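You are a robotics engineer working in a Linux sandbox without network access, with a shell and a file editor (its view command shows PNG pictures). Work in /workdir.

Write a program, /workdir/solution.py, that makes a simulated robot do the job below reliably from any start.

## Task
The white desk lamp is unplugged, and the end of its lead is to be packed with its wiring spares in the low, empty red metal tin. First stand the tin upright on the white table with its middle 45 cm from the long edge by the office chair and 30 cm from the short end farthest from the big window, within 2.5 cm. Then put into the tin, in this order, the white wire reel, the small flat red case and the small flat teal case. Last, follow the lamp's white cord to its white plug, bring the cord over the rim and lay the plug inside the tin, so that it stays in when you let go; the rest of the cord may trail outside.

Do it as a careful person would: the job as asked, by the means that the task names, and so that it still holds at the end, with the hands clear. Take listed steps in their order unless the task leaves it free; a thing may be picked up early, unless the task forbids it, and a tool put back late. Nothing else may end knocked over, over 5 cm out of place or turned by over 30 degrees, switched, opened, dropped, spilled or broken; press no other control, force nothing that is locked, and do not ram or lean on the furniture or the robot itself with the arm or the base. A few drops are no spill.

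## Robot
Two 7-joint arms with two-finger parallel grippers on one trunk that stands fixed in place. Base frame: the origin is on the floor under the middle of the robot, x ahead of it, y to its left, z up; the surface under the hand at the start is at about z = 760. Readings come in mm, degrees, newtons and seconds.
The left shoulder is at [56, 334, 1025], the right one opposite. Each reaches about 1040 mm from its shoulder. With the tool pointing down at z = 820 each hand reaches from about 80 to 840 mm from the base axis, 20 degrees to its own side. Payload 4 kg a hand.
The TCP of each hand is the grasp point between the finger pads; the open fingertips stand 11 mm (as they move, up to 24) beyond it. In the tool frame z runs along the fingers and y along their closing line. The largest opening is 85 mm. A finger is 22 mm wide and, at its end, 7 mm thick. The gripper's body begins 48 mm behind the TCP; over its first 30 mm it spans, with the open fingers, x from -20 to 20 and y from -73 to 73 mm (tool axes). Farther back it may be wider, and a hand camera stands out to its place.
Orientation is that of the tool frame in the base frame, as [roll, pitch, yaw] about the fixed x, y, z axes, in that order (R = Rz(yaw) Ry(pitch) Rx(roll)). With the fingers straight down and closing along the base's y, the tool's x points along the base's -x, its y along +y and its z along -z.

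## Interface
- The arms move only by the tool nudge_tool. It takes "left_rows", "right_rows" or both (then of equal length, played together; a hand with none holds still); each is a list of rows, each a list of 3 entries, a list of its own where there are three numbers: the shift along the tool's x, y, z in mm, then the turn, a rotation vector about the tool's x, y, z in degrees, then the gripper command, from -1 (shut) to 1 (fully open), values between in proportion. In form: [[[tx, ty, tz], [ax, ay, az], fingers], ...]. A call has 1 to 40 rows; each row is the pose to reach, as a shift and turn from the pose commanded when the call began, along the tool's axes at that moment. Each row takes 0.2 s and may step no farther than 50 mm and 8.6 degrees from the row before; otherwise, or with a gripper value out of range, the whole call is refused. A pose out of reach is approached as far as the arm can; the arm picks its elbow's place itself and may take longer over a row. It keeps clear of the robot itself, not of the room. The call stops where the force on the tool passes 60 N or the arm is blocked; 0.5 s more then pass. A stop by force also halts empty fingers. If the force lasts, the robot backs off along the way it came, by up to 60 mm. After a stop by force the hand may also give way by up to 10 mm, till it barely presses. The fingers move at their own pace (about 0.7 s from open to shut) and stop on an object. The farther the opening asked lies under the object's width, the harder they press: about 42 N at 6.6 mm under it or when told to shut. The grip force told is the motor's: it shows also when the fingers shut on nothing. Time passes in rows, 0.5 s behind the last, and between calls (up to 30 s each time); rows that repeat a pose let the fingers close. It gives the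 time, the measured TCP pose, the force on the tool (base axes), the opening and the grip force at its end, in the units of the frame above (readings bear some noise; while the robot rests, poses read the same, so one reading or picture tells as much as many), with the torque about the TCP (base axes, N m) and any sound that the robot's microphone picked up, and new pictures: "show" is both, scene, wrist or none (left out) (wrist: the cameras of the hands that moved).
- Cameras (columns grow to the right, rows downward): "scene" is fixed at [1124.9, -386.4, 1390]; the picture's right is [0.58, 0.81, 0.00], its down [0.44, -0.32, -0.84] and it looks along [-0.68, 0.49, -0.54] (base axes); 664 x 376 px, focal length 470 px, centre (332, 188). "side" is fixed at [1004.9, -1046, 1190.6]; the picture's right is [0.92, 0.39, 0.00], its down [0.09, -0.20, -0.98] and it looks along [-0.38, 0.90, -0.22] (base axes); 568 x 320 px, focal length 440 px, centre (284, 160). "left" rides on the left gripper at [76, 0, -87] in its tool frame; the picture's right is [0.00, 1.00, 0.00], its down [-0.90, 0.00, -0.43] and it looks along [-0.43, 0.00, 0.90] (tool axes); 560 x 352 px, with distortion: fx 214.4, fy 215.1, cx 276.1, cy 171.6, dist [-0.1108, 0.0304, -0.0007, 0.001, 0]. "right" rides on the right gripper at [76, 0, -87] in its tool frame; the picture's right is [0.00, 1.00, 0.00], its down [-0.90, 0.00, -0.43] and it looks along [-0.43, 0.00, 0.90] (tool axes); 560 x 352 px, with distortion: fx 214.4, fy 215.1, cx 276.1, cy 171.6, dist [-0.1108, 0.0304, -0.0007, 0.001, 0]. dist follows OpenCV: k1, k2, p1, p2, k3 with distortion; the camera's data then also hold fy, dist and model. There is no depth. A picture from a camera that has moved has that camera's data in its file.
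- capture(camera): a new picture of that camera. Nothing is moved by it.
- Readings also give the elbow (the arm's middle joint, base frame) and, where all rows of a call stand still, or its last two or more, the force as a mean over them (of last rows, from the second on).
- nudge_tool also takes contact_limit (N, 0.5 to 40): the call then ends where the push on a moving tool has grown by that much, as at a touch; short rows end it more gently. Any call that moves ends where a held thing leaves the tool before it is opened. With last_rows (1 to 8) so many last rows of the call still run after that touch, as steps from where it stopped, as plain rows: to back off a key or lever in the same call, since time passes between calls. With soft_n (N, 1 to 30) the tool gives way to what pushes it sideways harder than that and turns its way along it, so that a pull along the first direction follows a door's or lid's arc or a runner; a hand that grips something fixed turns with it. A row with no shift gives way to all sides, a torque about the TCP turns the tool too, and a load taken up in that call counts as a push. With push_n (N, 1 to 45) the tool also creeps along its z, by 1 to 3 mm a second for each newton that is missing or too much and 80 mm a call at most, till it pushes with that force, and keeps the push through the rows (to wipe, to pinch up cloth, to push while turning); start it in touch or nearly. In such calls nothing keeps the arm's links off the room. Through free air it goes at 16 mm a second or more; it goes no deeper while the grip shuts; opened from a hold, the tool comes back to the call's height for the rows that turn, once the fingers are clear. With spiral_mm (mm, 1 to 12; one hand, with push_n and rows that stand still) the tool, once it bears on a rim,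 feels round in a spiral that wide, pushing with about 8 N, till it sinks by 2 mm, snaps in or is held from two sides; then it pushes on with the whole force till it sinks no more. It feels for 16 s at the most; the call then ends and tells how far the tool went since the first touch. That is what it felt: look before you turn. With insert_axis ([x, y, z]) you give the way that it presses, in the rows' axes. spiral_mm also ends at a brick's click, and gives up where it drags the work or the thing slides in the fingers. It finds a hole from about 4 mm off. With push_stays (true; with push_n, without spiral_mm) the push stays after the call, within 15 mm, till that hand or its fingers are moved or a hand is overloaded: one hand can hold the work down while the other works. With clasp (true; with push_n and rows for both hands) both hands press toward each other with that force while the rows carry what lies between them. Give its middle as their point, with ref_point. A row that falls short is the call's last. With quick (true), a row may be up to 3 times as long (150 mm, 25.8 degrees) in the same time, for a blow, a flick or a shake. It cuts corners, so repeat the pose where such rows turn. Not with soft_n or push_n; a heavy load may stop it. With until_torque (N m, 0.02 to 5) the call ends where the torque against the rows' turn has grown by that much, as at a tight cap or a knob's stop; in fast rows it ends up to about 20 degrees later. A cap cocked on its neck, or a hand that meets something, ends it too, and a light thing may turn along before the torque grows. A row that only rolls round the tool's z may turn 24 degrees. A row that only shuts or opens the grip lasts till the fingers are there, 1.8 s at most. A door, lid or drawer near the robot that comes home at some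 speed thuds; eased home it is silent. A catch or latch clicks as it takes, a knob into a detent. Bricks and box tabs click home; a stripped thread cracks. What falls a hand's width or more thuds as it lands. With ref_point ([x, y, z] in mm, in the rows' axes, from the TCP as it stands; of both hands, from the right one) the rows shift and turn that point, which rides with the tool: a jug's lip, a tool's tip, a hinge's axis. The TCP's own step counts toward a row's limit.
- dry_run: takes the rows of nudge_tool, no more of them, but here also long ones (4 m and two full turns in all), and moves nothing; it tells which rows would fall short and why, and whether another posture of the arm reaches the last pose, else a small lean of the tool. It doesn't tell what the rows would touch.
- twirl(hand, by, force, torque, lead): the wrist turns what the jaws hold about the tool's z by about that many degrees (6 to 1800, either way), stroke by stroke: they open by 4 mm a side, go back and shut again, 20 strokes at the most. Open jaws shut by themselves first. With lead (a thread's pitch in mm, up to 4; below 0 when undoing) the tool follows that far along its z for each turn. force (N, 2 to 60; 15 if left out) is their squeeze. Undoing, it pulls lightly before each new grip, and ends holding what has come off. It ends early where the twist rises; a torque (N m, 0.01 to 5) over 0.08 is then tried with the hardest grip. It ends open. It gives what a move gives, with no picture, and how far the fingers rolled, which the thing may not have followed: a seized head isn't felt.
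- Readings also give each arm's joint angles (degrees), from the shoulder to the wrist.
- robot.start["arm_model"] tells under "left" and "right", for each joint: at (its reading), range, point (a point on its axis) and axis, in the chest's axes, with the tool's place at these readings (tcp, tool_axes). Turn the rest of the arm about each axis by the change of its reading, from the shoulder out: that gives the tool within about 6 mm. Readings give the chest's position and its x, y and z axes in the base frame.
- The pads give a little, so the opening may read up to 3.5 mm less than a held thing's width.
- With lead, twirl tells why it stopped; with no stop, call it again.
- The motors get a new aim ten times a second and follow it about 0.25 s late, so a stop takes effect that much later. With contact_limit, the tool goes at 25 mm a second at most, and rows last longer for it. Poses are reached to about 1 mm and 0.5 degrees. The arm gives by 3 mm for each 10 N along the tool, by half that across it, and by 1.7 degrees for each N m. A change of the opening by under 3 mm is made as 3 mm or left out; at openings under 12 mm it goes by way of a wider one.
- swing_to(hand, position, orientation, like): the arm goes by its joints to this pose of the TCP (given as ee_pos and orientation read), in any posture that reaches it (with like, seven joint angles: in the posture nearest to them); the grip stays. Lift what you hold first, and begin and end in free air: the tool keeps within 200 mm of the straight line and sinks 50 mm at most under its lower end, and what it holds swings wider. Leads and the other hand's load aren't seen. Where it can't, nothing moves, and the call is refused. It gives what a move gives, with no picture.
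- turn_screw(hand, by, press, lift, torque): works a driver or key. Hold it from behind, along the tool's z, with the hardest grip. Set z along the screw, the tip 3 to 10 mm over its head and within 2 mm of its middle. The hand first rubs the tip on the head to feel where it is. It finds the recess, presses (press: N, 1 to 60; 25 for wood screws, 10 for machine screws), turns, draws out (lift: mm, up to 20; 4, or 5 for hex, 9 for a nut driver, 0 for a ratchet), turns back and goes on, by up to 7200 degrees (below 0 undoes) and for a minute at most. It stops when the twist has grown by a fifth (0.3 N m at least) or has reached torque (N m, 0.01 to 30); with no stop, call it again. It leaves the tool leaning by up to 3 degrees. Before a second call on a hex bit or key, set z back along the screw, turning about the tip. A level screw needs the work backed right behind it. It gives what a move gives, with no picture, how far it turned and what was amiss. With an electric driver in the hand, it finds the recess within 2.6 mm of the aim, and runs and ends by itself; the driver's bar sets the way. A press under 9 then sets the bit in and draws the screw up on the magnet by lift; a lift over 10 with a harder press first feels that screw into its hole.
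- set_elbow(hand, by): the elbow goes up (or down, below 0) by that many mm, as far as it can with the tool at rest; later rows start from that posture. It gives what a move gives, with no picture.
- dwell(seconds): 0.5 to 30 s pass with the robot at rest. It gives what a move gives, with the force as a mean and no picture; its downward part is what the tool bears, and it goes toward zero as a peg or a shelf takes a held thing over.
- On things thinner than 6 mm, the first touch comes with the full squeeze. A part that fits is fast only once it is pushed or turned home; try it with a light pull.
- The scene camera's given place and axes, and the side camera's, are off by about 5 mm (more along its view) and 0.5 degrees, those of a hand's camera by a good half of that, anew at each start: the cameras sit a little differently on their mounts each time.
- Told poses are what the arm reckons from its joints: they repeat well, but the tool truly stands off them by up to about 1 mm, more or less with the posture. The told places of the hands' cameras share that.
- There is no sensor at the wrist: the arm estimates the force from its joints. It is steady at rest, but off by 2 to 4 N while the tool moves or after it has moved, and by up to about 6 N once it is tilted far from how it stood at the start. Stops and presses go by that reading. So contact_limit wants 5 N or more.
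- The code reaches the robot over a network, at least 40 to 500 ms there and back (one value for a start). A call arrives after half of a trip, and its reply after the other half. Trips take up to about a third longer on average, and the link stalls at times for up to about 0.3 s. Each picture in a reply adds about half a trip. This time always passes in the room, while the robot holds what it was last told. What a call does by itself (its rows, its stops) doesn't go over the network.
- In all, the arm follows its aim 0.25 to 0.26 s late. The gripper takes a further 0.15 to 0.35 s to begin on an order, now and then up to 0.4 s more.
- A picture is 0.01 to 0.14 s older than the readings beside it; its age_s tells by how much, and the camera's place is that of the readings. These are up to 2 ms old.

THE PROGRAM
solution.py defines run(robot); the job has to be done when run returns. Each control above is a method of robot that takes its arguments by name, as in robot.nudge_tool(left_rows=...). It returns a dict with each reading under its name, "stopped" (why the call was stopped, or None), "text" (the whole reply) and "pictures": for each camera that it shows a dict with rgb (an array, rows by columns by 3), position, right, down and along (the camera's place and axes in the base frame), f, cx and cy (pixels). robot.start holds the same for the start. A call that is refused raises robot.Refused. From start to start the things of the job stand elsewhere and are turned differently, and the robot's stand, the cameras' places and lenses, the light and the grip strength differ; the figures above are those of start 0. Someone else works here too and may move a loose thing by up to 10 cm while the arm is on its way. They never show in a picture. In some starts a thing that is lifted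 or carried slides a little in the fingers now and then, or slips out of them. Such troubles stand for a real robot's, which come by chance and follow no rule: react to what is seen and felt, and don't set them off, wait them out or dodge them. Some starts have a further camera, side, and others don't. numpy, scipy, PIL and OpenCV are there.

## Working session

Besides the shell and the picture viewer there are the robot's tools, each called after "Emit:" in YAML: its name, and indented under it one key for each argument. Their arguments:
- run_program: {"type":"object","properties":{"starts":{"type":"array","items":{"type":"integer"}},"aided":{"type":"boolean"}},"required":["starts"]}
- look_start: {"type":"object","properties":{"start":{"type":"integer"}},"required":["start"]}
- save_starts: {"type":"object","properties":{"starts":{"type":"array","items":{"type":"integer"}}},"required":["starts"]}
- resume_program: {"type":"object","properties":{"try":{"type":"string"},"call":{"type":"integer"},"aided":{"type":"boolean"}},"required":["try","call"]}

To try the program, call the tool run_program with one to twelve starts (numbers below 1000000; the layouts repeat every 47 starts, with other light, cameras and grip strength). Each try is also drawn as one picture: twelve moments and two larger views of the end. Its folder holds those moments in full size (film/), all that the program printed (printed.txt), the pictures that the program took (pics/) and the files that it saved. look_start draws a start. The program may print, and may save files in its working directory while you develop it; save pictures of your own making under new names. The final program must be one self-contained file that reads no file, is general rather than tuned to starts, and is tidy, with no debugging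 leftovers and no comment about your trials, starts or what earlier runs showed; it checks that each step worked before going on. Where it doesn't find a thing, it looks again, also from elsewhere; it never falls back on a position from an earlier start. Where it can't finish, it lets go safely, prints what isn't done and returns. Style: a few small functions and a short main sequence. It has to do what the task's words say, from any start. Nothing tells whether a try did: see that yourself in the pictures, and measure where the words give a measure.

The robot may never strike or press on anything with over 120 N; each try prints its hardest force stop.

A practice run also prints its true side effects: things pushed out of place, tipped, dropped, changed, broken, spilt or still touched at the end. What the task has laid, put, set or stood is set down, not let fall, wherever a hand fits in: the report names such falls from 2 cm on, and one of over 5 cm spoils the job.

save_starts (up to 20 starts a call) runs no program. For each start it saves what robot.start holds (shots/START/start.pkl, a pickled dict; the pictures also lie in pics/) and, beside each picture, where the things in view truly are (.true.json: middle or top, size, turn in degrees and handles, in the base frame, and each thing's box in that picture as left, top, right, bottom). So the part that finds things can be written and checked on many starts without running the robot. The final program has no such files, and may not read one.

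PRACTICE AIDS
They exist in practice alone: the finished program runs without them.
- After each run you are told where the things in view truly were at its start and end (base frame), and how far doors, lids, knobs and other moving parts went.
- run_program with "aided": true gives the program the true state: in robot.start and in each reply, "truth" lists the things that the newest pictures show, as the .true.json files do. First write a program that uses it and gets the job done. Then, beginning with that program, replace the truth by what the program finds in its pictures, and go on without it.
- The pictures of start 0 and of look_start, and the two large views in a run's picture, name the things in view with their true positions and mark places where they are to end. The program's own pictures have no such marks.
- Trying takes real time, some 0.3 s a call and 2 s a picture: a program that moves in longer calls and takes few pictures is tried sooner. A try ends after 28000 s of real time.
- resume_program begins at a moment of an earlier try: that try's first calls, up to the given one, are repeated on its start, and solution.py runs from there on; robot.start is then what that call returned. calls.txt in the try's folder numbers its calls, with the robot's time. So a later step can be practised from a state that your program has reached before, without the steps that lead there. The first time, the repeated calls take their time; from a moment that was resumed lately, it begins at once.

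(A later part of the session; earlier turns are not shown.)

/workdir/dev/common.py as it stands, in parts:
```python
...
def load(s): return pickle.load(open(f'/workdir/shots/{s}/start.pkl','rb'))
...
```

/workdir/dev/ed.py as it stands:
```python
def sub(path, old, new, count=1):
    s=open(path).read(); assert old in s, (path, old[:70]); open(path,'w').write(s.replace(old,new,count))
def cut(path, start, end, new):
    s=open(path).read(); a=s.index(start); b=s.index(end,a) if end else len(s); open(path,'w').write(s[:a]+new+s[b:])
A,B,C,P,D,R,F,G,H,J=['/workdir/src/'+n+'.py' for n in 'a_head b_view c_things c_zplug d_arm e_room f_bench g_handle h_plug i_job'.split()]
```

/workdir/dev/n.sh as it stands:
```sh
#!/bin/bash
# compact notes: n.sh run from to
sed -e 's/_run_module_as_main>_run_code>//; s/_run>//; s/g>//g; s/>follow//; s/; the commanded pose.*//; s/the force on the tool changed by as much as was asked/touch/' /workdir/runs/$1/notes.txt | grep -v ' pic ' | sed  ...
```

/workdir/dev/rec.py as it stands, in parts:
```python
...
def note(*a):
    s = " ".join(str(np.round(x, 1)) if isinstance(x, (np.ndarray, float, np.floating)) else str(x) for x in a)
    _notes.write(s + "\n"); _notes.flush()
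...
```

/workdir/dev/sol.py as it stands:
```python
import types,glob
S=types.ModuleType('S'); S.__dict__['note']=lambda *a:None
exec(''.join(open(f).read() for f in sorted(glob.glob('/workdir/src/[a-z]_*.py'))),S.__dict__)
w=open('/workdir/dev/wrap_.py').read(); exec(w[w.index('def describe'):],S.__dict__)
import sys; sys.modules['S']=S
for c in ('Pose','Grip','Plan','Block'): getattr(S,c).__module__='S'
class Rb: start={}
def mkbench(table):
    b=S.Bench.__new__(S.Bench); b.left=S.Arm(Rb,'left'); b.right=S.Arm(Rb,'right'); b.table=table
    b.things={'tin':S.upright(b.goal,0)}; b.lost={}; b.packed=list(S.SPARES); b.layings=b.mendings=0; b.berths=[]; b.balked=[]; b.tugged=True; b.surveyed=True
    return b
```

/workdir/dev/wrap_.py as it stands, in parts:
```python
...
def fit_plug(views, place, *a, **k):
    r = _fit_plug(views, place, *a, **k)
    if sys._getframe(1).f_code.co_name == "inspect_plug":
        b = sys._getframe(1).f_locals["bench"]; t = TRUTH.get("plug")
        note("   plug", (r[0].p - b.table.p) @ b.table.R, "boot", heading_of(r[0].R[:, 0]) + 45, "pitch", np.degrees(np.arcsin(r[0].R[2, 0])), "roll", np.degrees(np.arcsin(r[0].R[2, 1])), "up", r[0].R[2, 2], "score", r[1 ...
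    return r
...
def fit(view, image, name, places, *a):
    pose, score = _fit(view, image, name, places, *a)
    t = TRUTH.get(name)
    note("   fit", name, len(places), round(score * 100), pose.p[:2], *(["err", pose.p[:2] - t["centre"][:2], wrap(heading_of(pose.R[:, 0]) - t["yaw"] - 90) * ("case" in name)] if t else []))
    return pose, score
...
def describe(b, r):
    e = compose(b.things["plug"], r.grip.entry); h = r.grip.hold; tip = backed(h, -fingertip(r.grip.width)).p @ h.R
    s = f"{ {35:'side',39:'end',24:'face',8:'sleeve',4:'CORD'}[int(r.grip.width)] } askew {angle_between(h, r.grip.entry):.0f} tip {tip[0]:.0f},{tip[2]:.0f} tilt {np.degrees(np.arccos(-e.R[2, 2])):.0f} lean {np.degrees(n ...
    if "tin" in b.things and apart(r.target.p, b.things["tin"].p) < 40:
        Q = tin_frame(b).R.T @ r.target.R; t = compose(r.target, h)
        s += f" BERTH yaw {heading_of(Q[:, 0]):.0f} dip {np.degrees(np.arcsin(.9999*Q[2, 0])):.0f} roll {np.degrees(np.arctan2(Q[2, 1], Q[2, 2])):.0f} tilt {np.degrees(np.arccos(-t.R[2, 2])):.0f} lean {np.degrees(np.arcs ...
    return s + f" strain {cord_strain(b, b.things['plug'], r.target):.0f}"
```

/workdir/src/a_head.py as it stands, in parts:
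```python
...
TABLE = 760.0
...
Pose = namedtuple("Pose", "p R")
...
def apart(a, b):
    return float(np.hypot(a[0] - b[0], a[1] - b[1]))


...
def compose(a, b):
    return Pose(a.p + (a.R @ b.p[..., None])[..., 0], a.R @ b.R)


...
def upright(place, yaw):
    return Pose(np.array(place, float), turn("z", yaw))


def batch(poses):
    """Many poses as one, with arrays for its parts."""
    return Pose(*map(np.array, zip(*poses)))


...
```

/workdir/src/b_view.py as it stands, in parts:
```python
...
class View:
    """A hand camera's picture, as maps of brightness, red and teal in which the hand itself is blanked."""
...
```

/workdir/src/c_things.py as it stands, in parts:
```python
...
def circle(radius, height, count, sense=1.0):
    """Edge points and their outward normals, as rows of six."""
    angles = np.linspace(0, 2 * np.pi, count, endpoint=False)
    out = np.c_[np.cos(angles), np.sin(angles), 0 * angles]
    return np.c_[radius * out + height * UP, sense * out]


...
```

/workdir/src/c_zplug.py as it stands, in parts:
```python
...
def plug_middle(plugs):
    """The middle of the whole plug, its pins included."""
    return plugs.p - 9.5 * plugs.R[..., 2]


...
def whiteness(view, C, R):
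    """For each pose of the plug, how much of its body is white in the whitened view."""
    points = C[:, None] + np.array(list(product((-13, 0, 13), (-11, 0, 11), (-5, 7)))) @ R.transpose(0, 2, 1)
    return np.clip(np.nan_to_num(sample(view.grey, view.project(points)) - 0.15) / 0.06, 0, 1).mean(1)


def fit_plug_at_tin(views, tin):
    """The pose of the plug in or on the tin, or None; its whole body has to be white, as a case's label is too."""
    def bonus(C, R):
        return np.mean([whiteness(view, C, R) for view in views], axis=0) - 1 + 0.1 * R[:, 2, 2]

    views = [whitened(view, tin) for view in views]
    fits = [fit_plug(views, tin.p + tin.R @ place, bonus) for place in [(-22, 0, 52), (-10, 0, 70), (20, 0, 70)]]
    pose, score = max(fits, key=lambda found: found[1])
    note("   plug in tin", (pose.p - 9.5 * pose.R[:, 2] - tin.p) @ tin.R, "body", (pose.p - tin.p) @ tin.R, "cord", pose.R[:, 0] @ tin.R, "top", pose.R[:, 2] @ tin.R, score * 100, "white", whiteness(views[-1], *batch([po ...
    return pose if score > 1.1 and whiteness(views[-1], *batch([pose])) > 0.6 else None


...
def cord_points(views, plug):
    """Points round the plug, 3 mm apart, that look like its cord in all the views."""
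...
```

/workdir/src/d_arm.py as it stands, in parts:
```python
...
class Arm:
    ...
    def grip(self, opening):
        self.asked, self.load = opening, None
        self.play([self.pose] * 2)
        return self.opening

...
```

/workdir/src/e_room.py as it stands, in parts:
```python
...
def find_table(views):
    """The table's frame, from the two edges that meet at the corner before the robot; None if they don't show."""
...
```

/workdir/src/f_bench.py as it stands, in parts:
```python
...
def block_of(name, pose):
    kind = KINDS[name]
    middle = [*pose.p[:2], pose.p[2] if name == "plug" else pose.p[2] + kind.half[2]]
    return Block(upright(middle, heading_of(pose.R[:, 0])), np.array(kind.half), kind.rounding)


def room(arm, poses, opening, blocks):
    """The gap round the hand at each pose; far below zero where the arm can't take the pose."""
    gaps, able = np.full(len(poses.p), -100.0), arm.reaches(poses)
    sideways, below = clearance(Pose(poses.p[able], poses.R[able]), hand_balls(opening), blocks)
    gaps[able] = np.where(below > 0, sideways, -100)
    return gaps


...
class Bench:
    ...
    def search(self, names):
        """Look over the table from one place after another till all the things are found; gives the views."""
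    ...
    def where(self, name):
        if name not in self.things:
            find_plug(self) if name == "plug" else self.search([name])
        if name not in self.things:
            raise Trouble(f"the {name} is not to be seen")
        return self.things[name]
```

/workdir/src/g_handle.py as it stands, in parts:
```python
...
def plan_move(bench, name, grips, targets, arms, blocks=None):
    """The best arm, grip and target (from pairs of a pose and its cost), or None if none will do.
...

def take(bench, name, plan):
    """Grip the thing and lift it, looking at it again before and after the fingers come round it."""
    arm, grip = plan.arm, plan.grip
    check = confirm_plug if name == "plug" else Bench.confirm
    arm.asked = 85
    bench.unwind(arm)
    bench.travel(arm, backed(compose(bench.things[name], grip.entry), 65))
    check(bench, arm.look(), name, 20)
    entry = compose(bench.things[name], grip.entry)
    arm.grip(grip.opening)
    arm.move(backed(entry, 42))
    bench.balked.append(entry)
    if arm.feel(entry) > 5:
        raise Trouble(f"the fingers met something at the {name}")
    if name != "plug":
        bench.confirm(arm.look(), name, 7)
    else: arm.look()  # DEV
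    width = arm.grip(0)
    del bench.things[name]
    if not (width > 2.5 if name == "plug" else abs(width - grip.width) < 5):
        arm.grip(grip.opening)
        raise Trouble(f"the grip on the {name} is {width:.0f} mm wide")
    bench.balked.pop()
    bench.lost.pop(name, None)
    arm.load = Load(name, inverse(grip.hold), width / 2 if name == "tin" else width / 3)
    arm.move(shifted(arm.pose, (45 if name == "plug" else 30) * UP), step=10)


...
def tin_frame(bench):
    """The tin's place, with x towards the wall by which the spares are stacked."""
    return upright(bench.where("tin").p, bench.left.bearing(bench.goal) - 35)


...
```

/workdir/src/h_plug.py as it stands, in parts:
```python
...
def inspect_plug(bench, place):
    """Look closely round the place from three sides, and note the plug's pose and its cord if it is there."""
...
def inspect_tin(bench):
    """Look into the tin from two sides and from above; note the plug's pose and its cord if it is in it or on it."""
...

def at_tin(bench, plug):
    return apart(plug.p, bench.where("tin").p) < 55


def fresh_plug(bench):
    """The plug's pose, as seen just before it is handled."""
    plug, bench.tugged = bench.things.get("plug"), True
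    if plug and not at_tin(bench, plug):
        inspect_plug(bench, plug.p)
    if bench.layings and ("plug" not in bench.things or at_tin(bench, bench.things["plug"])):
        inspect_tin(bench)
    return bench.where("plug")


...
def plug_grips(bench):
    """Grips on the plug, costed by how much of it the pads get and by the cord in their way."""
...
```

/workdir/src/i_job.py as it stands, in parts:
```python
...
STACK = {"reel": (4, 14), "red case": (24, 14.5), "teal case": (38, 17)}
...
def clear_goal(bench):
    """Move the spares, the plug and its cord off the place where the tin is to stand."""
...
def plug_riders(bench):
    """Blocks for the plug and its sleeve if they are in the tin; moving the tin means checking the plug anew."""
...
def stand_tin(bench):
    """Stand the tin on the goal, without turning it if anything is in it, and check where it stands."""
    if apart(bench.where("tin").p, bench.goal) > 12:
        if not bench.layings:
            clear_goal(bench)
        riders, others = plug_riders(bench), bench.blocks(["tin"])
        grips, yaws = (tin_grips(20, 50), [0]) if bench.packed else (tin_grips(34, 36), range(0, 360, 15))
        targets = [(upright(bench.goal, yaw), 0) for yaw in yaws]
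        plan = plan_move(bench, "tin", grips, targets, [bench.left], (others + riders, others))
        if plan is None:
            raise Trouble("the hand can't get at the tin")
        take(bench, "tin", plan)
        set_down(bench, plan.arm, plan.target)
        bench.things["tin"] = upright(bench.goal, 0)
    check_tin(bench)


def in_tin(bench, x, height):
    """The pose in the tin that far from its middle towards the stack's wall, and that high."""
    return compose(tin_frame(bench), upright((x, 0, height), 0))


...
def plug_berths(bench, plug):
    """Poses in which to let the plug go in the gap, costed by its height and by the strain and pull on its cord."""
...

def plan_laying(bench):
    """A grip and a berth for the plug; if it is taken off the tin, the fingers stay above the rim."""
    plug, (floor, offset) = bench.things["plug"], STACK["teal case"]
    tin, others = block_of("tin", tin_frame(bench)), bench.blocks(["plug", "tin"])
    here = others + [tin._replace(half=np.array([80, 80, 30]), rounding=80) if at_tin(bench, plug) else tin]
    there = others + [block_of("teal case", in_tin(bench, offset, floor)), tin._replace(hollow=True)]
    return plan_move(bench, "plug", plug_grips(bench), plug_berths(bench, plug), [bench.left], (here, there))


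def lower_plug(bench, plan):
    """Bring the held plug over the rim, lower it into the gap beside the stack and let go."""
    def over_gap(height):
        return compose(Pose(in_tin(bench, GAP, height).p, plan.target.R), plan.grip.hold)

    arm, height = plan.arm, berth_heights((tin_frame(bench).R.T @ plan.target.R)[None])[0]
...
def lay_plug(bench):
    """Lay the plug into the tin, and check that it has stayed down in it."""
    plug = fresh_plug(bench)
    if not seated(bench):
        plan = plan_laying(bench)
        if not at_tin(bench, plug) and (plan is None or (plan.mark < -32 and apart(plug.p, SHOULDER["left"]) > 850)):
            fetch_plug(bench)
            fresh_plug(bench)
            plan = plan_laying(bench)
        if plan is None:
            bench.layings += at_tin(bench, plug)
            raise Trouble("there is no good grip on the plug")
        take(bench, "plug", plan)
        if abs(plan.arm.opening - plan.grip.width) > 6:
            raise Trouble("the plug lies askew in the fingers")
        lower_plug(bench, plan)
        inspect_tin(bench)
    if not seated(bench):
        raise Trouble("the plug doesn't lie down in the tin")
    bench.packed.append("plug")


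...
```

View /workdir/tmp/a.png

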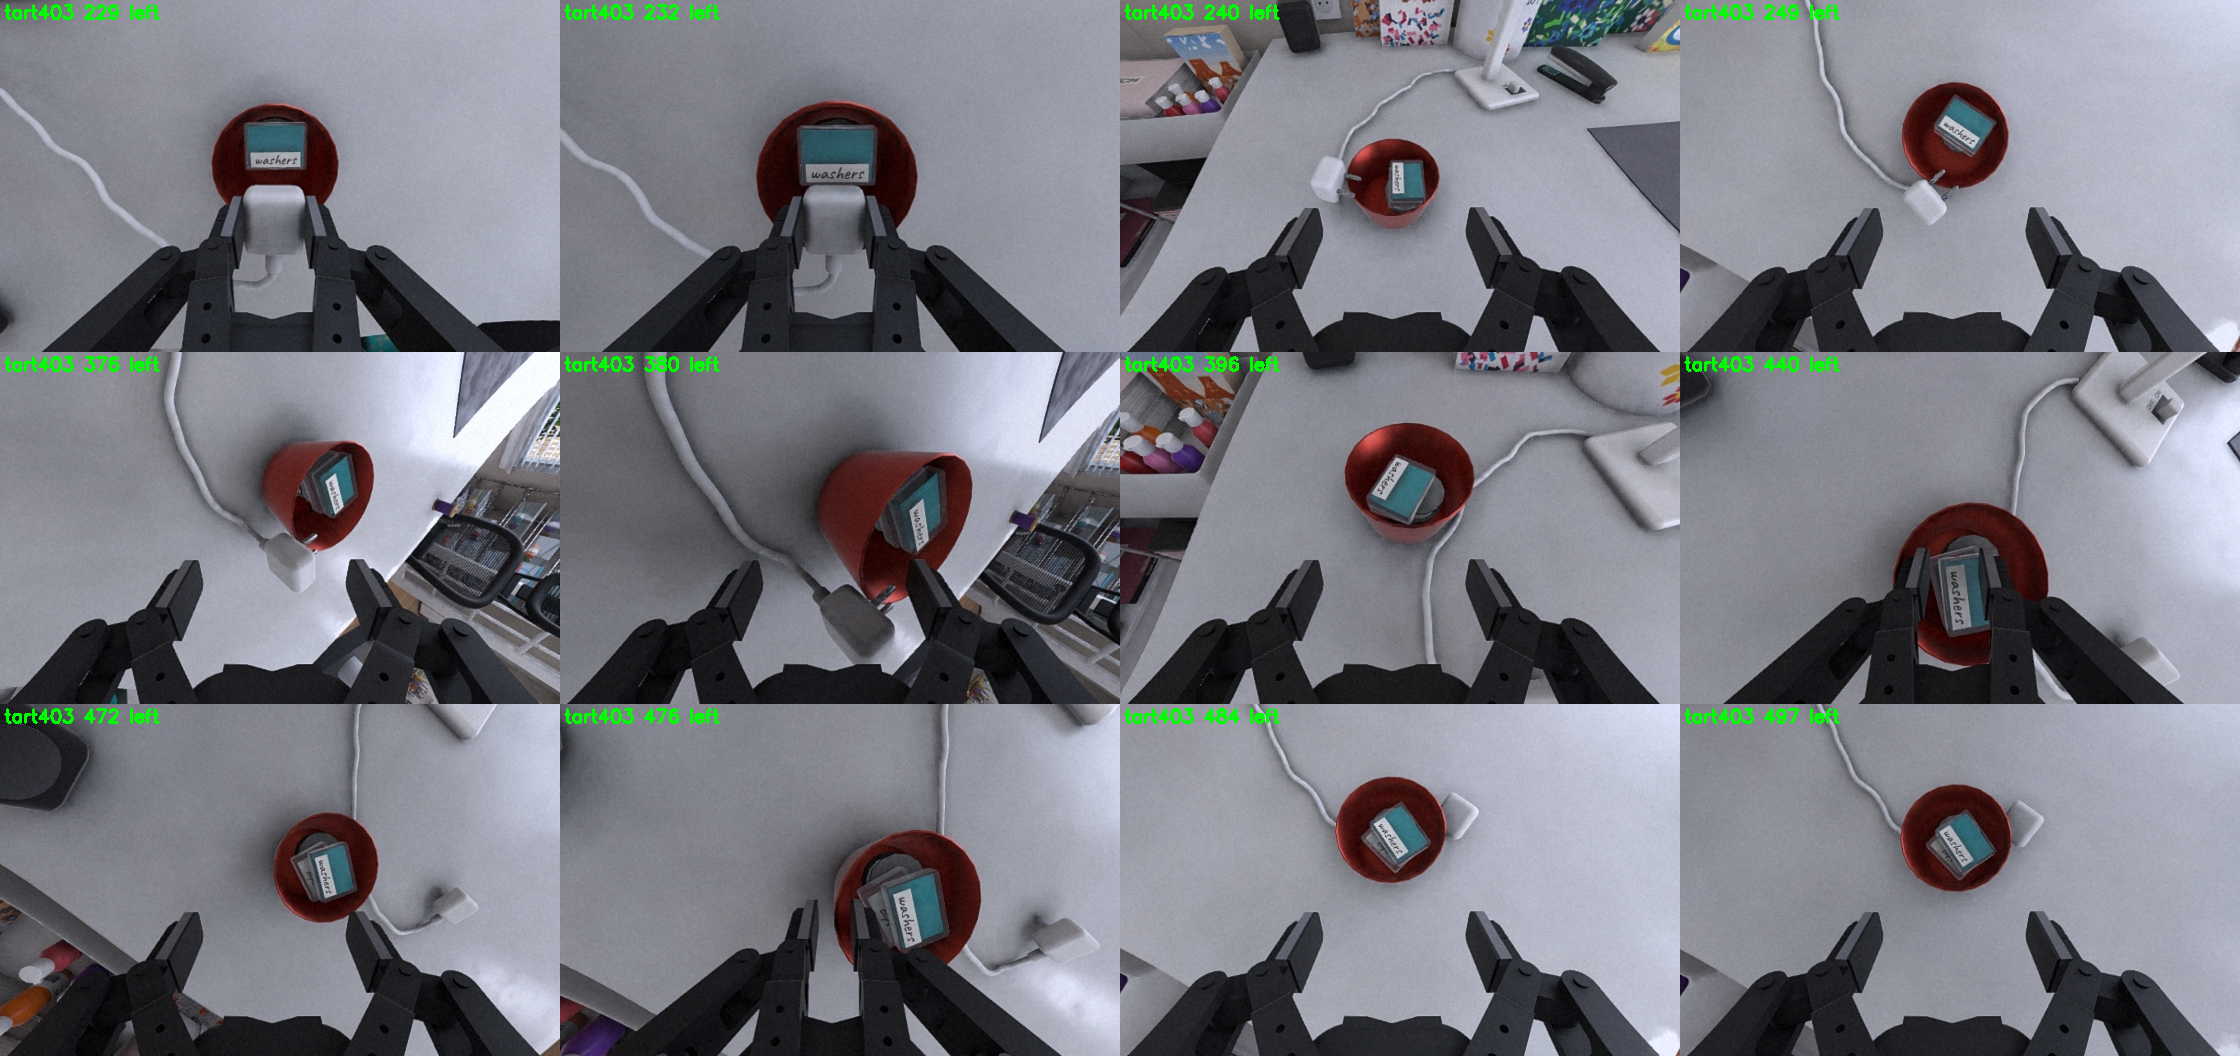

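```bash
cd /workdir; for r in 682 588 430 405; do echo == $r; bash dev/n.sh 045_start$r | sed -n '/>> lay_plug/,$p' | grep -E 'plan.*strain|in tin: .*plug|^short|TROUBLE|take>grip.* w [0-9.]+ [23][0-9]\.|^   plug \[' | sed -E "s/in tin: reel.*teal case \[[^]]*\] t[0-9]+/in tin:/; s/.*take>grip.* w ([0-9.]+) .*/  w=\1/; s/   plan \('left', ([0-9]+), ([0-9.]+), \[[^]]*\], 'mark', (-?[0-9.]+)\)/plan o\1 c\2 m\3/; s/ tilt [0-9]+ lean -?[0-9]+ twist [0-9]+ strain/ strain/" | uniq | cut -c1-170; done
```

```text
== 682
   plug [183.9 866.3  30.1] boot 183.3 pitch -20.1 roll -1.2 up 0.9 score 247.4 err [1.  0.6 1.1] 3.7 tilt 23
plan o18 c45.8 m-98.4 sleeve askew 0 tip -34,-5 tilt 52 lean -38 twist 63 gap -1 BERTH yaw -30 dip 15 roll 60 strain 92
plan o40 c43.0 m-83.4 CORD askew 0 tip -31,-10 tilt 50 lean 0 twist 25 gap 17 strain 5
   plug [206.8 618.4  26.4] boot 195.6 pitch 6.7 roll -59.3 up 0.5 score 229.2 err [ 1.2 -0.4  1.7] 4.2 tilt 61
plan o60 c38.8 m-53.0 side askew 45 tip 10,4 tilt 31 lean -18 twist 29 gap 30 BERTH yaw 180 dip 15 roll -0 strain 69
TROUBLE the plug lies askew in the fingers
   plug [194.5 631.3  23.8] boot 196.4 pitch 11.9 roll -55.7 up 0.5 score 228.7 err [ 1.9  0.5 -1.2] -1.7 tilt 60
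plan o66 c19.5 m-33.8 side askew 45 tip 10,9 tilt 26 lean -16 twist 29 gap 30 BERTH yaw 180 dip 15 roll -0 strain 67
TROUBLE the plug lies askew in the fingers
   plug [197.3 629.7  23.4] boot 196.2 pitch 14.6 roll -55.5 up 0.5 score 229.3 err [ 1.7  0.5 -1.4] -6.2 tilt 61
plan o66 c19.5 m-33.7 side askew 45 tip 10,9 tilt 24 lean -17 twist 29 gap 30 BERTH yaw 180 dip 15 roll -0 strain 66
TROUBLE the plug lies askew in the fingers
   plug [196.  630.4  23.8] boot 196.5 pitch 12.1 roll -60.1 up 0.5 score 228.7 err [ 2.6  0.  -0.5] -6.3 tilt 60
plan o66 c19.5 m-35.7 side askew 45 tip 10,9 tilt 29 lean -21 twist 31 gap 30 BERTH yaw 180 dip 15 roll -0 strain 70
TROUBLE the plug lies askew in the fingers
   plug [196.3 630.4  22.8] boot 194.7 pitch 14.2 roll -56.4 up 0.5 score 229.8 err [ 1.7  0.6 -1.9] -6.6 tilt 60
plan o66 c19.5 m-34.0 side askew 45 tip 10,9 tilt 25 lean -18 twist 31 gap 30 BERTH yaw 180 dip 15 roll -0 strain 66
TROUBLE the plug lies askew in the fingers
   plug [185.  649.1  27.9] boot 177.3 pitch 0.9 roll -54.1 up 0.6 score 225.4 err [2.3 0.5 0.4] -1.0 tilt 50
plan o66 c19.5 m-33.5 side askew 45 tip 10,9 tilt 33 lean -11 twist 47 gap 30 BERTH yaw 180 dip 15 roll -0 strain 62
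TROUBLE the plug lies askew in the fingers
   plug [186.6 640.3  26. ] boot 186.9 pitch 3.7 roll -61.1 up 0.5 score 233.8 err [1.6 0.6 1.4] 2.2 tilt 59
plan o30 c12.0 m-33.7 sleeve askew 0 tip -31,-6 tilt 20 lean -1 twist 42 gap 30 BERTH yaw 180 dip 15 roll -60 strain 46
short 22.6 predicted 63.4
TROUBLE the plug doesn't go down into the tin
   plug [167.9 598.1  26.4] boot 183.3 pitch 6.5 roll -60.8 up 0.5 score 239.9 err [1.9 0.5 1.9] -2.5 tilt 59
plan o66 c19.5 m-35.1 side askew 45 tip 10,9 tilt 32 lean -19 twist 44 gap 30 BERTH yaw 180 dip 15 roll -0 strain 65
TROUBLE the plug lies askew in the fingers
   plug [163.7 618.9  24.5] boot 174.9 pitch 6.0 roll -66.7 up 0.4 score 251.8 err [1.8 0.6 0.9] -2.3 tilt 61
plan o66 c15.7 m-38.7 end askew 8 tip 15,-0 tilt 32 lean -10 twist 25 gap 30 BERTH yaw 120 dip 15 roll -60 strain 91
short 2.9 predicted 65.1
   in tin: plug [-17, 7, 60] t41 tin-goal [-0.8  3.2] tilt 0
== 588
   plug [182.2 865.9  30.6] boot 182.8 pitch -20.3 roll -1.7 up 0.9 score 240.9 err [1.4 0.8 1.7] 3.4 tilt 23
plan o18 c35.3 m-88.0 sleeve askew 0 tip -34,-5 tilt 52 lean -39 twist 64 gap -1 BERTH yaw -30 dip 15 roll 60 strain 92
plan o40 c43.0 m-83.1 CORD askew 0 tip -34,-12 tilt 50 lean 0 twist 22 gap 16 strain 9
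  w=5.1
   plug [210.9 589.4  23.9] boot 201.8 pitch 4.0 roll -67.0 up 0.4 score 226.3 err [3.5 1.5 1.3] 3.2 tilt 64
plan o54 c22.0 m-50.3 face askew 17 tip -10,0 tilt 21 lean 15 twist 0 gap 30 BERTH yaw -15 dip 30 roll -75 strain 115
  w=24.6
short 8.7 predicted 61.7
   in tin: plug [-21, 3, 60] t76 tin-goal [-0.3  3.3] tilt 0
TROUBLE the plug doesn't lie down in the tin
   in tin: plug [-21, 3, 60] t76 tin-goal [-0.3  3.3] tilt 0
plan o30 c14.8 m-43.0 sleeve askew 0 tip 34,1 tilt 23 lean -6 twist 62 gap 12 BERTH yaw 0 dip 30 roll -30 strain 62
  w=10.5
short 20.9 predicted 61.0
   in tin: plug [-15, 12, 63] t68 tin-goal [10.7  7.3] tilt 0
TROUBLE the plug doesn't lie down in the tin
   in tin: plug [-15, 12, 63] t68 tin-goal [10.7  7.3] tilt 0
plan o30 c12.5 m-42.0 sleeve askew 0 tip 28,-12 tilt 20 lean -17 twist 72 gap 19 BERTH yaw -45 dip 75 roll -30 strain 44
  w=10.5
short 24.2 predicted 55.3
   in tin: plug [-22, 4, 66] t86 tin-goal [11.7  7.3] tilt 0
== 430
   plug [198.  801.1  30.7] boot 179.1 pitch -8.6 roll -4.2 up 1.0 score 230.8 err [0.1 0.6 0.3] -0.2 tilt 10
plan o66 c17.4 m-46.2 end askew 8 tip -15,-0 tilt 41 lean 14 twist 59 gap 30 BERTH yaw 150 dip 0 roll 30 strain 111
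plan o66 c15.7 m-55.7 end askew 0 tip -15,9 tilt 40 lean 8 twist 59 gap 30 strain 17
   plug [193.6 701.   20.4] boot 193.8 pitch 6.6 roll 65.8 up 0.4 score 248.6 err [ 0.7  1.2 -1.4] 17.6 tilt 70
plan o48 c10.8 m-43.4 face askew 0 tip -15,0 tilt 24 lean -23 twist 35 gap 30 BERTH yaw -15 dip 30 roll 90 strain 107
short 10.2 predicted 61.8
   in tin: plug [-23, 7, 75] t111 tin-goal [6.6 6.3] tilt 0
TROUBLE the plug doesn't lie down in the tin
   in tin: plug [-23, 7, 75] t111 tin-goal [6.6 6.3] tilt 0
plan o66 c18.6 m-60.2 end askew 8 tip 0,-8 tilt 30 lean 1 twist 59 gap 19 BERTH yaw 30 dip 15 roll 75 strain 47
short 10.1 predicted 63.1
   in tin: plug [-20, 26, 75] t93 tin-goal [4.6 9.3] tilt 0
TROUBLE the plug doesn't lie down in the tin
   in tin: plug [-20, 26, 75] t93 tin-goal [4.6 9.3] tilt 0
plan o66 c22.8 m-62.5 end askew 8 tip 10,-8 tilt 58 lean -11 twist 41 gap 16 BERTH yaw 90 dip 15 roll 15 strain 110
short 23.8 predicted 52.3
   in tin: plug [-17, 18, 68] t85 tin-goal [ 2.6 11.3] tilt 0
== 405
   plug [185.4 879.9  31.7] boot 194.9 pitch 16.8 roll 2.0 up 1.0 score 181.0 err [-1.4  3.   1.6] 3.5 tilt 0
plan o54 c45.1 m-105.0 face askew 17 tip 10,-8 tilt 67 lean 67 twist 104 gap 15 BERTH yaw 75 dip 75 roll 120 strain 117
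plan o66 c41.0 m-119.5 end askew 0 tip -15,4 tilt 65 lean -7 twist 8 gap -1 strain 11
  w=0.0
TROUBLE the grip on the plug is 0 mm wide
   plug [177.1 851.9  32.6] boot 205.9 pitch -0.1 roll 0.1 up 1.0 score 202.0 err [0.6 0.8 2.1] 1.9 tilt 0
plan o30 c26.5 m-59.9 sleeve askew 0 tip -31,-7 tilt 46 lean -40 twist 49 gap 21 BERTH yaw -15 dip 30 roll 60 strain 100
plan o30 c26.5 m-77.0 sleeve askew 0 tip -31,-7 tilt 46 lean -40 twist 49 gap 21 strain 6
  w=0.0
TROUBLE the grip on the plug is 0 mm wide
   plug [188.4 867.7  30. ] boot 190.4 pitch -27.8 roll -1.8 up 0.9 score 210.6 err [0.5 0.9 2.6] 1.4 tilt 31
plan o18 c37.1 m-73.8 sleeve askew 0 tip -35,2 tilt 49 lean -36 twist 49 gap 5 BERTH yaw -15 dip 15 roll 45 strain 91
plan o18 c37.1 m-97.9 sleeve askew 0 tip -35,2 tilt 49 lean -36 twist 49 gap 5 strain 5
  w=0.0
TROUBLE the grip on the plug is 0 mm wide
   plug [188.4 874.7  30.3] boot -5.8 pitch 26.6 roll 4.1 up 0.9 score 187.8 err [-0.1  2.3  2.9] 177.2 tilt 32
plan o30 c25.6 m-54.9 sleeve askew 0 tip 35,9 tilt 58 lean -39 twist 73 gap 12 BERTH yaw 90 dip 30 roll -45 strain 44
plan o30 c25.6 m-92.1 sleeve askew 0 tip 35,9 tilt 58 lean -39 twist 73 gap 12 strain 2
  w=4.7
   plug [186.  620.2  25.7] boot -109.8 pitch -27.6 roll 0.1 up 0.9 score 169.9 err [ 0.5  1.1 -1.7] -0.8 tilt 31
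plan o60 c6.9 m-18.0 side askew 0 tip -10,-0 tilt 28 lean 0 twist 22 gap 30 BERTH yaw -15 dip 15 roll 0 strain 73
  w=36.0
TROUBLE the plug left the fingers
   plug [181.  620.2  30.6] boot -106.1 pitch 18.5 roll -2.4 up 0.9 score 160.9 err [1.2 1.6 0.6] 0.1 tilt 15
plan o30 c28.5 m-34.2 sleeve askew 0 tip -15,-23 tilt 42 lean -2 twist 24 gap 30 BERTH yaw -75 dip 45 roll 0 strain 27
  w=11.2
short 15.6 predicted 57.0
   in tin: plug [-20, -6, 55] t53 tin-goal [1.4 0.9] tilt 0
```

```bash
cd /workdir; ls runs/045_start434 runs/045_start434/film; python - <<'E'
import cv2,numpy as np
ims=[]
for r in ('434','403','430'):
    a=cv2.imread(f'runs/045_start{r}/film.png')[600:1000,0:640]
    ims.append(cv2.resize(a[240:380,60:560],None,fx=3,fy=3,interpolation=cv2.INTER_CUBIC))
cv2.imwrite('tmp/a.png',np.vstack(ims))
E
```

```text
runs/045_start434:
calls.txt
film
film.png
log.pkl
notes.txt
pics
printed.txt
solution.py

runs/045_start434/film:
00_0s.png
01_29s.png
02_54s.png
03_82s.png
04_106s.png
05_137s.png
06_167s.png
07_210s.png
08_264s.png
09_328s.png
10_390s.png
11_455s.png
```

View /workdir/tmp/a.png

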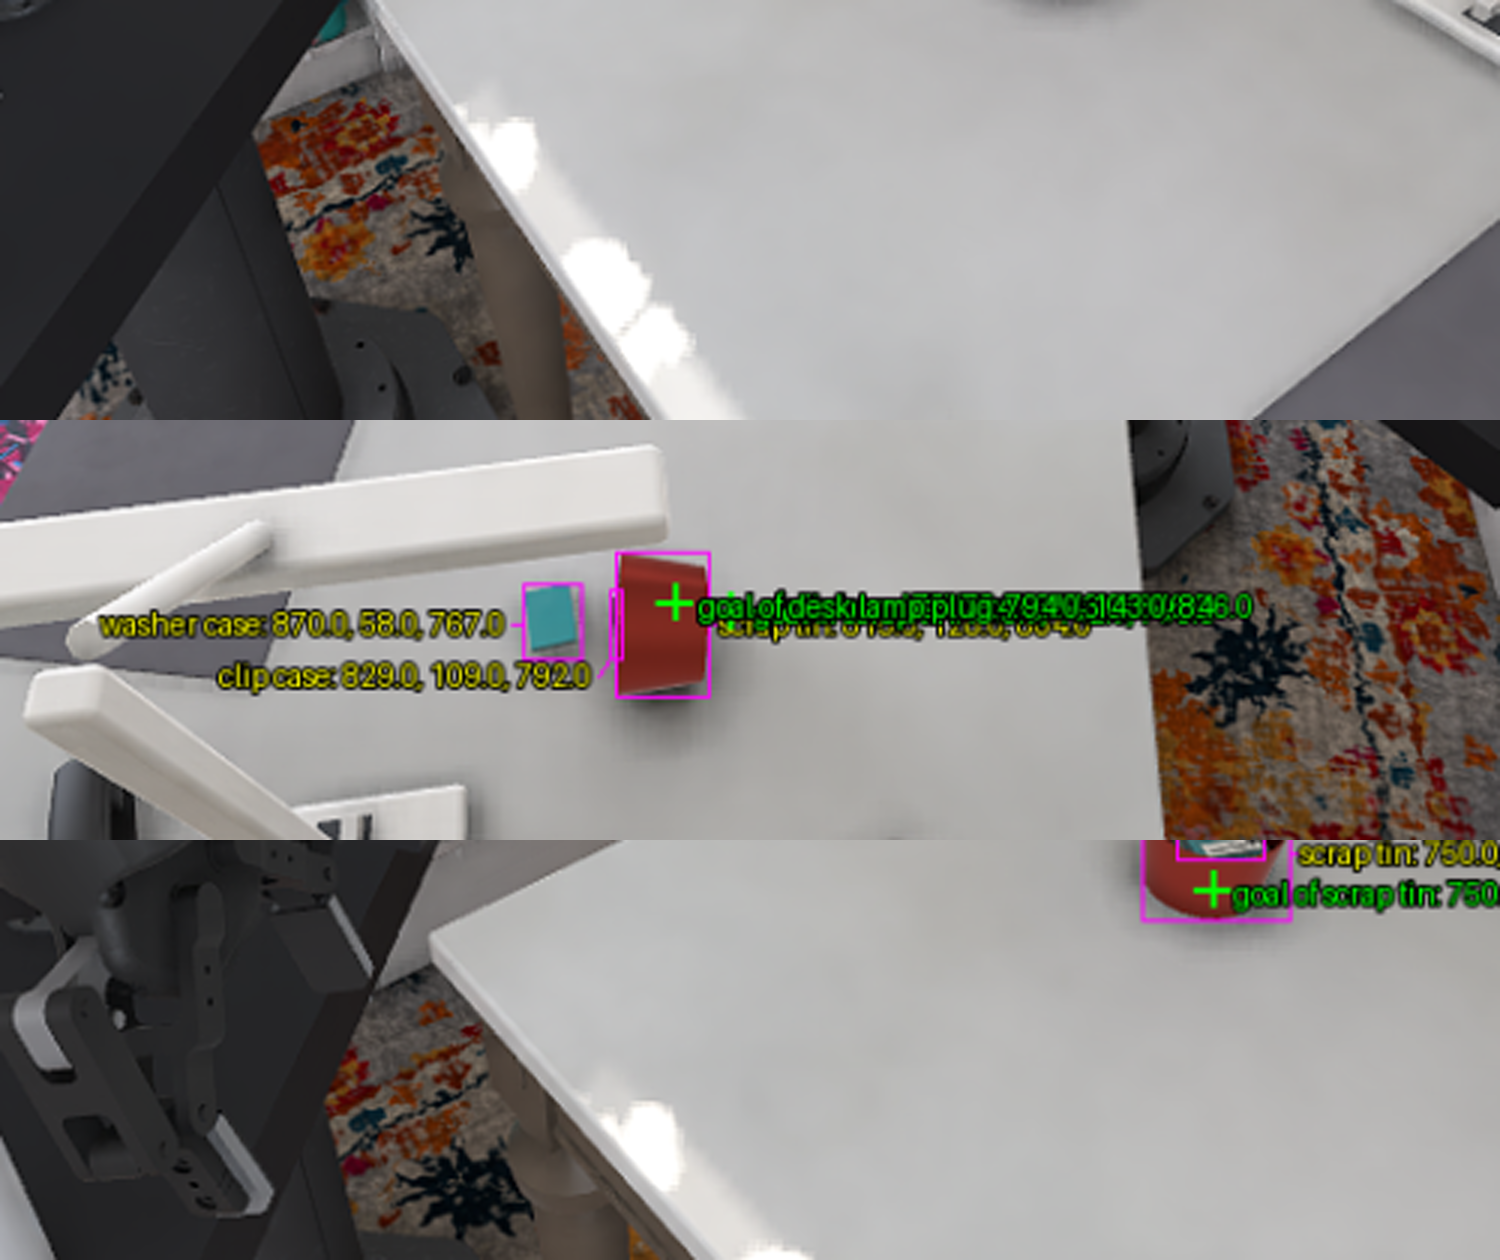

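```bash
cd /workdir; cat > dev/mine4.py <<'E'
import glob,re
tin=[];n=0
for d in sorted(glob.glob('/workdir/runs/03[3-9]*')+glob.glob('/workdir/runs/04[1-5]*')):
    try: L=[l for l in open(d+'/notes.txt').read().split('\n') if ' pic ' not in l]
    except: continue
    kind=None
    for i,l in enumerate(L[:-1]):
        m=re.search(r"\) (\w+) askew (\d+).*BERTH",l)
        if m: kind=(m[1],m[2])
        if 'take>grip' in l and 'take>move' in L[i+1]:
            w=[float(re.search(r" w ([\d.]+)",x)[1]) for x in (l,L[i+1])]; f=float(re.search(r" w [\d.]+ ([\d.]+)",l)[1])
            if f<15: continue
            if 'stand_tin' in l: tin.append(w[0])
            if 'lay_plug>g>take' in l or 'lay_plug>take' in l:
                n+=1; W={'side':35.4,'end':39.6,'face':24,'sleeve':8.8}[kind[0]]
                if max(abs(w[0]-W),abs(w[1]-W))>3.5: print(d[-12:],kind,w,[x[8:30] for x in L[i+1:i+22] if 'TROUBLE' in x][:1])
print(n,min(tin),max(tin))
E
python dev/mine4.py; sed -n 78,132p src/c_zplug.py
```

```text
/033_start79 ('side', '11') [41.3, 39.7] ["the plug doesn't go do"]
036_start166 ('side', '18') [39.6, 39.1] []
036_start167 ('side', '25') [41.5, 40.9] []
038_start235 ('side', '0') [37.2, 0.0] ['the plug left the fing']
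038_start238 ('side', '0') [4.7, 4.7] ['the plug lies askew in']
038_start269 ('sleeve', '0') [10.8, 0.0] ['the plug left the fing']
039_start302 ('end', '8') [41.2, 20.8] ['the plug left the fing']
039_start302 ('side', '36') [13.3, 0.0] ['the plug left the fing']
042_start386 ('side', '18') [42.6, 39.5] []
042_start400 ('side', '25') [42.8, 40.0] []
045_start403 ('face', '12') [5.5, 5.5] ['the plug lies askew in']
045_start405 ('side', '0') [36.0, 4.7] ['the plug left the fing']
045_start541 ('side', '0') [15.2, 11.7] ['the plug lies askew in']
045_start682 ('side', '45') [27.3, 26.1] ['the plug lies askew in']
045_start682 ('side', '45') [42.5, 42.5] ['the plug lies askew in']
045_start682 ('side', '45') [42.9, 42.9] ['the plug lies askew in']
045_start682 ('side', '45') [43.7, 43.3] ['the plug lies askew in']
045_start682 ('side', '45') [42.5, 24.2] ['the plug lies askew in']
045_start682 ('side', '45') [24.2, 24.2] ['the plug lies askew in']
045_start682 ('side', '45') [26.9, 25.0] ['the plug lies askew in']
149 3.6 42.0
def plug_middle(plugs):
    """The middle of the whole plug, its pins included."""
    return plugs.p - 9.5 * plugs.R[..., 2]


def plug_foot(C, R):
    """The height of the plug's lowest point over the table."""
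    return (C[:, 2:] + R[:, 2] @ PLUG_BALLS[:, :3].T - PLUG_BALLS[:, 3]).min(1) - TABLE


def resting(C, R):
    """A bonus for poses in which the plug can lie on the table, most likely on its pins."""
    foot = plug_foot(C, R)
    askew = 0.3 * np.minimum(np.abs(R[:, 2, 1]), 0.25) + 0.12 * (R[:, 2, 2] < -0.2) + np.maximum(-R[:, 2, 0] - 0.55, 0)
    return 0.08 - 0.03 * np.maximum(-foot - 2, 0) - 0.015 * np.maximum(foot - 2, 0) - askew


def fit_plug(views, place, bonus=resting):
    """The pose of the plug near the place, and how well it suits the pictures."""
    looks, random, on_table = plug_score(views, place), np.random.default_rng(0), bonus is resting

    def score(C, R, size):
        return looks(C, R, size) + bonus(C, R)

    angles = random.uniform(-1, 1, (8000, 3)) * [180, 50, 120]
    angles[:4000 * on_table, 2] = 0
    R = Rotation.from_euler("ZYX", angles, degrees=True).as_matrix()
    C = place + 8 * random.normal(size=(8000, 3))
    C[:, 2] -= on_table * plug_foot(C, R)
    best = np.argsort(-score(C, R, 4.5))[:200]
    C, R, _ = refine(score, C[best], R[best], 4, np.eye(3), np.eye(3), 10, 12)
    C, R = np.repeat(C[:8], 8, 0), (R[:8, None] @ Rotation.create_group("D4").as_matrix()).reshape(-1, 3, 3)
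    C, R, scores = refine(score, C, R, 2, np.eye(3), np.eye(3), 12, 24)
    return Pose(C[0], R[0]), scores[0]


def spot_plug(views, places, count):
    """The likeliest plugs round the given places on the table, as (pose, score), the best one first."""
    C = np.repeat(places + 28 * UP, 4, axis=0)
    R = np.tile([turn("z", yaw) for yaw in (0, 22, 45, 67)], (len(places), 1, 1))
    found = []
    for view in views:
        middles, reach, normals, shares = box_outline(C, R, view.eye)
        marks = edge_marks(view, cordless(view, places.mean(0)), middles, reach, normals, 5.0, 3, 0.25)
        scores = (np.sqrt(marks) * shares).sum(1)
        for _ in range(count):
            place = C[scores.argmax()]
            scores = np.where(np.linalg.norm(C - place, axis=1) < 35, -1, scores)
            showing = [other for other in views if np.isfinite(sample(other.maps["grey"], other.project(place)))]
            if showing and all(apart(place, pose.p) > 20 for pose, _ in found):
                found.append(fit_plug(showing, place))
    return sorted(found, key=lambda plug: -plug[1])


def whitened(view, tin):
```

```bash
cd /workdir/dev; python - <<'E'
from ed import *
# grip width is checked before lifting
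sub(G,'''def take(bench, name, plan):
    """Grip the thing and lift it, looking at it again before and after the fingers come round it."""''','''def take(bench, name, plan, leeway=5):
    """Look at the thing again, grip it and lift it, if the grip is as wide as planned, within the leeway."""''')
sub(G,'''    if not (width > 2.5 if name == "plug" else abs(width - grip.width) < 5):''','''    if width < 2.5 or abs(width - grip.width) > leeway:''')
sub(H,'''    take(bench, "plug", plan)
    set_down''','''    take(bench, "plug", plan, leeway=45)
    set_down''')
sub(J,'''        take(bench, "plug", plan)
        if abs''','''        take(bench, "plug", plan, leeway=7.5)
        if abs''')
# the plug may hang on the rim
sub(H,'''def at_tin(bench, plug):
    return apart(plug.p, bench.where("tin").p) < 55
''','''def at_tin(bench, plug):
    """Whether the plug is in the tin or on its rim."""
    return apart(plug.p, bench.where("tin").p) < (80 if plug.p[2] > TABLE + 45 else 45)
''')
sub(H,'''    if plug and not at_tin(bench, plug):
        inspect_plug(bench, plug.p)
    if bench.layings and ("plug" not in bench.things or at_tin(bench, bench.things["plug"])):
        inspect_tin(bench)
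''','''    if bench.layings:
        inspect_tin(bench)
    if plug and not (bench.layings and "plug" in bench.things) and not at_tin(bench, plug):
        inspect_plug(bench, plug.p)
''')
sub(P,'''    fits = [fit_plug(views, tin.p + tin.R @ place, bonus) for place in [(-22, 0, 52), (-10, 0, 70), (20, 0, 70)]]
    pose, score = max(fits, key=lambda found: found[1])
''','''    for places in ([(-22, 0, 52), (-10, 0, 70), (20, 0, 70)], circle(52, 66, 10)[:, :3]):
        pose, score = max((fit_plug(views, tin.p + tin.R @ place, bonus) for place in places), key=lambda fit: fit[1])
''')
s=open(P).read()
s=s.replace('    note("   plug in tin"','        note("   plug in tin"').replace('''    return pose if score > 1.1 and whiteness(views[-1], *batch([pose])) > 0.6 else None
''','''        if score > 1.1 and whiteness(views[-1], *batch([pose])) > 0.6:
            return pose
    return None
''')
open(P,'w').write(s)
sub(J,'''        if not bench.layings:
            clear_goal(bench)
        riders, others = plug_riders(bench), bench.blocks(["tin"])
''','''        riders = plug_riders(bench)
        if not riders:
            clear_goal(bench)
        others = bench.blocks(["tin"])
''')
sub(J,'''def plan_laying(bench):
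    """A grip and a berth for the plug; if it is taken off the tin, the fingers stay above the rim."""
    plug, (floor, offset) = bench.things["plug"], STACK["teal case"]
    tin, others = block_of("tin", tin_frame(bench)), bench.blocks(["plug", "tin"])
    here = others + [tin._replace(half=np.array([80, 80, 30]), rounding=80) if at_tin(bench, plug) else tin]
    there = others + [block_of("teal case", in_tin(bench, offset, floor)), tin._replace(hollow=True)]
    return plan_move(bench, "plug", plug_grips(bench), plug_berths(bench, plug), [bench.left], (here, there))
''','''def plan_laying(bench):
    """A grip and a berth for the plug; if it is taken off the tin, the fingers come and shut above the rim."""
    def shuts_freely(grip):
        entry = batch([compose(plug, grip.entry)])
        return all(room(bench.left, entry, gap, [wall]) > -3 for gap in np.linspace(grip.width, grip.opening, 4))

    plug, (floor, offset) = bench.things["plug"], STACK["teal case"]
    tin, others, grips = block_of("tin", tin_frame(bench)), bench.blocks(["plug", "tin"]), plug_grips(bench)
    wall = tin._replace(hollow=True)
    if at_tin(bench, plug):
        tin, grips = tin._replace(half=np.array([80, 80, 30]), rounding=80), filter(shuts_freely, grips)
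    blocks = others + [tin], others + [block_of("teal case", in_tin(bench, offset, floor)), wall]
    return plan_move(bench, "plug", grips, plug_berths(bench, plug), [bench.left], blocks)
''')
E
cat > t81.py <<'E'
from common import *
from sol import S,mkbench
import pickle,sys,time
def view(o):
    c=o['pictures']['left']; right,down,along=(np.array(c[k]) for k in ('right','down','along')); t=np.radians(25.5)
    x=-np.cos(t)*down-np.sin(t)*along; z=-np.sin(t)*down+np.cos(t)*along
    R=S.Rotation.from_matrix(np.c_[x,right,z]).as_matrix()
    return S.View(c,S.Pose(np.array(c['position'])-R@S.CAMERA,R),85)
S.note=lambda *a: print(*[np.round(x,1) if isinstance(x,(np.ndarray,float)) else x for x in a]) if 'in tin' in a[0] else None
log=pickle.load(open('/workdir/runs/045_start403/log.pkl','rb')); L={n:o for n,w,o in log}
T=S.find_table([view(o) for n,w,o in log if 'survey' in w and 'left' in o['pictures']])
for ns in ((240,246,249),(253,259,262),(488,494,497),(461,467,470)):
    b=mkbench(T); vs=[view(L[n]) for n in ns]
    tr={t['name']:t for t in L[ns[-1]]['truth']}; b.things['tin']=S.upright([*tr['scrap tin']['centre'][:2],760],0)
    t0=time.time(); p=S.fit_plug_at_tin(vs,S.tin_frame(b)); print(ns,time.time()-t0, p and S.plug_middle(p)-tr['desk lamp plug']['centre'])
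    if p:
        b.things['plug']=p; b.cord=S.cord_points(vs,p); b.layings=1; t0=time.time(); pl=S.plan_laying(b); print(S.at_tin(b,p),time.time()-t0,pl and (S.describe(b,pl),pl.mark))
E
python t81.py
```

```text
   plug in tin [-9.8  2.9 42.7] body [-0.4  2.6 43.1] cord [-0.1 -0.5  0.9] top [ 1. -0.  0.] 45.4 white [84.1]
   plug in tin [-58.  -13.   63.2] body [-67.  -10.9  65.6] cord [-0.2  0.2 -1. ] top [-0.9  0.2  0.3] 114.0 white [100.]
(240, 246, 249) 9.284088611602783 [-0.25200713  2.13041255 -1.80135442]
True 34.18215370178223 ('side askew 0 tip 10,-4 tilt 52 lean -6 twist 60 gap 23 BERTH yaw 90 dip 15 roll 0 tilt 39 lean -0 twist 124 strain 112', np.float64(-50.55297224425825))
   plug in tin [-60.3 -13.   44.5] body [-61.9 -14.7  53.7] cord [0.3 0.9 0.2] top [-0.2 -0.2  1. ] 57.8 white [95.]
   plug in tin [-56.4 -13.7  63.3] body [-65.5 -11.2  64.9] cord [-0.1  0.1 -1. ] top [-1.   0.3  0.2] 113.6 white [100.]
(253, 259, 262) 7.859034776687622 [ 0.29945663  0.49023963 -1.66545858]
True 32.20903658866882 ('side askew 0 tip 0,-8 tilt 21 lean 5 twist 125 gap 23 BERTH yaw 90 dip 0 roll 0 tilt 60 lean 0 twist 56 strain 105', np.float64(-54.55111823714649))
   plug in tin [-2.3  0.3 44.1] body [-11.5   2.   45.9] cord [ 0.1 -0.5  0.8] top [-1.   0.2  0.2] 59.8 white [94.4]
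   plug in tin [28.  61.8 65.5] body [27.9 57.6 74. ] cord [ 0.9 -0.4 -0.2] top [-0.  -0.4  0.9] 61.1 white [100.]
(488, 494, 497) 8.379826784133911 None
   plug in tin [-0.4 -5.1 36.5] body [-8.6 -2.1 40.3] cord [-0.  -0.8  0.6] top [-0.9  0.3  0.4] 65.3 white [83.5]
   plug in tin [60.2 20.7 63.6] body [57.4 19.2 72.5] cord [-0.4  0.9  0.1] top [-0.3 -0.2  0.9] 62.3 white [100.]
(461, 467, 470) 8.068357706069946 None
```

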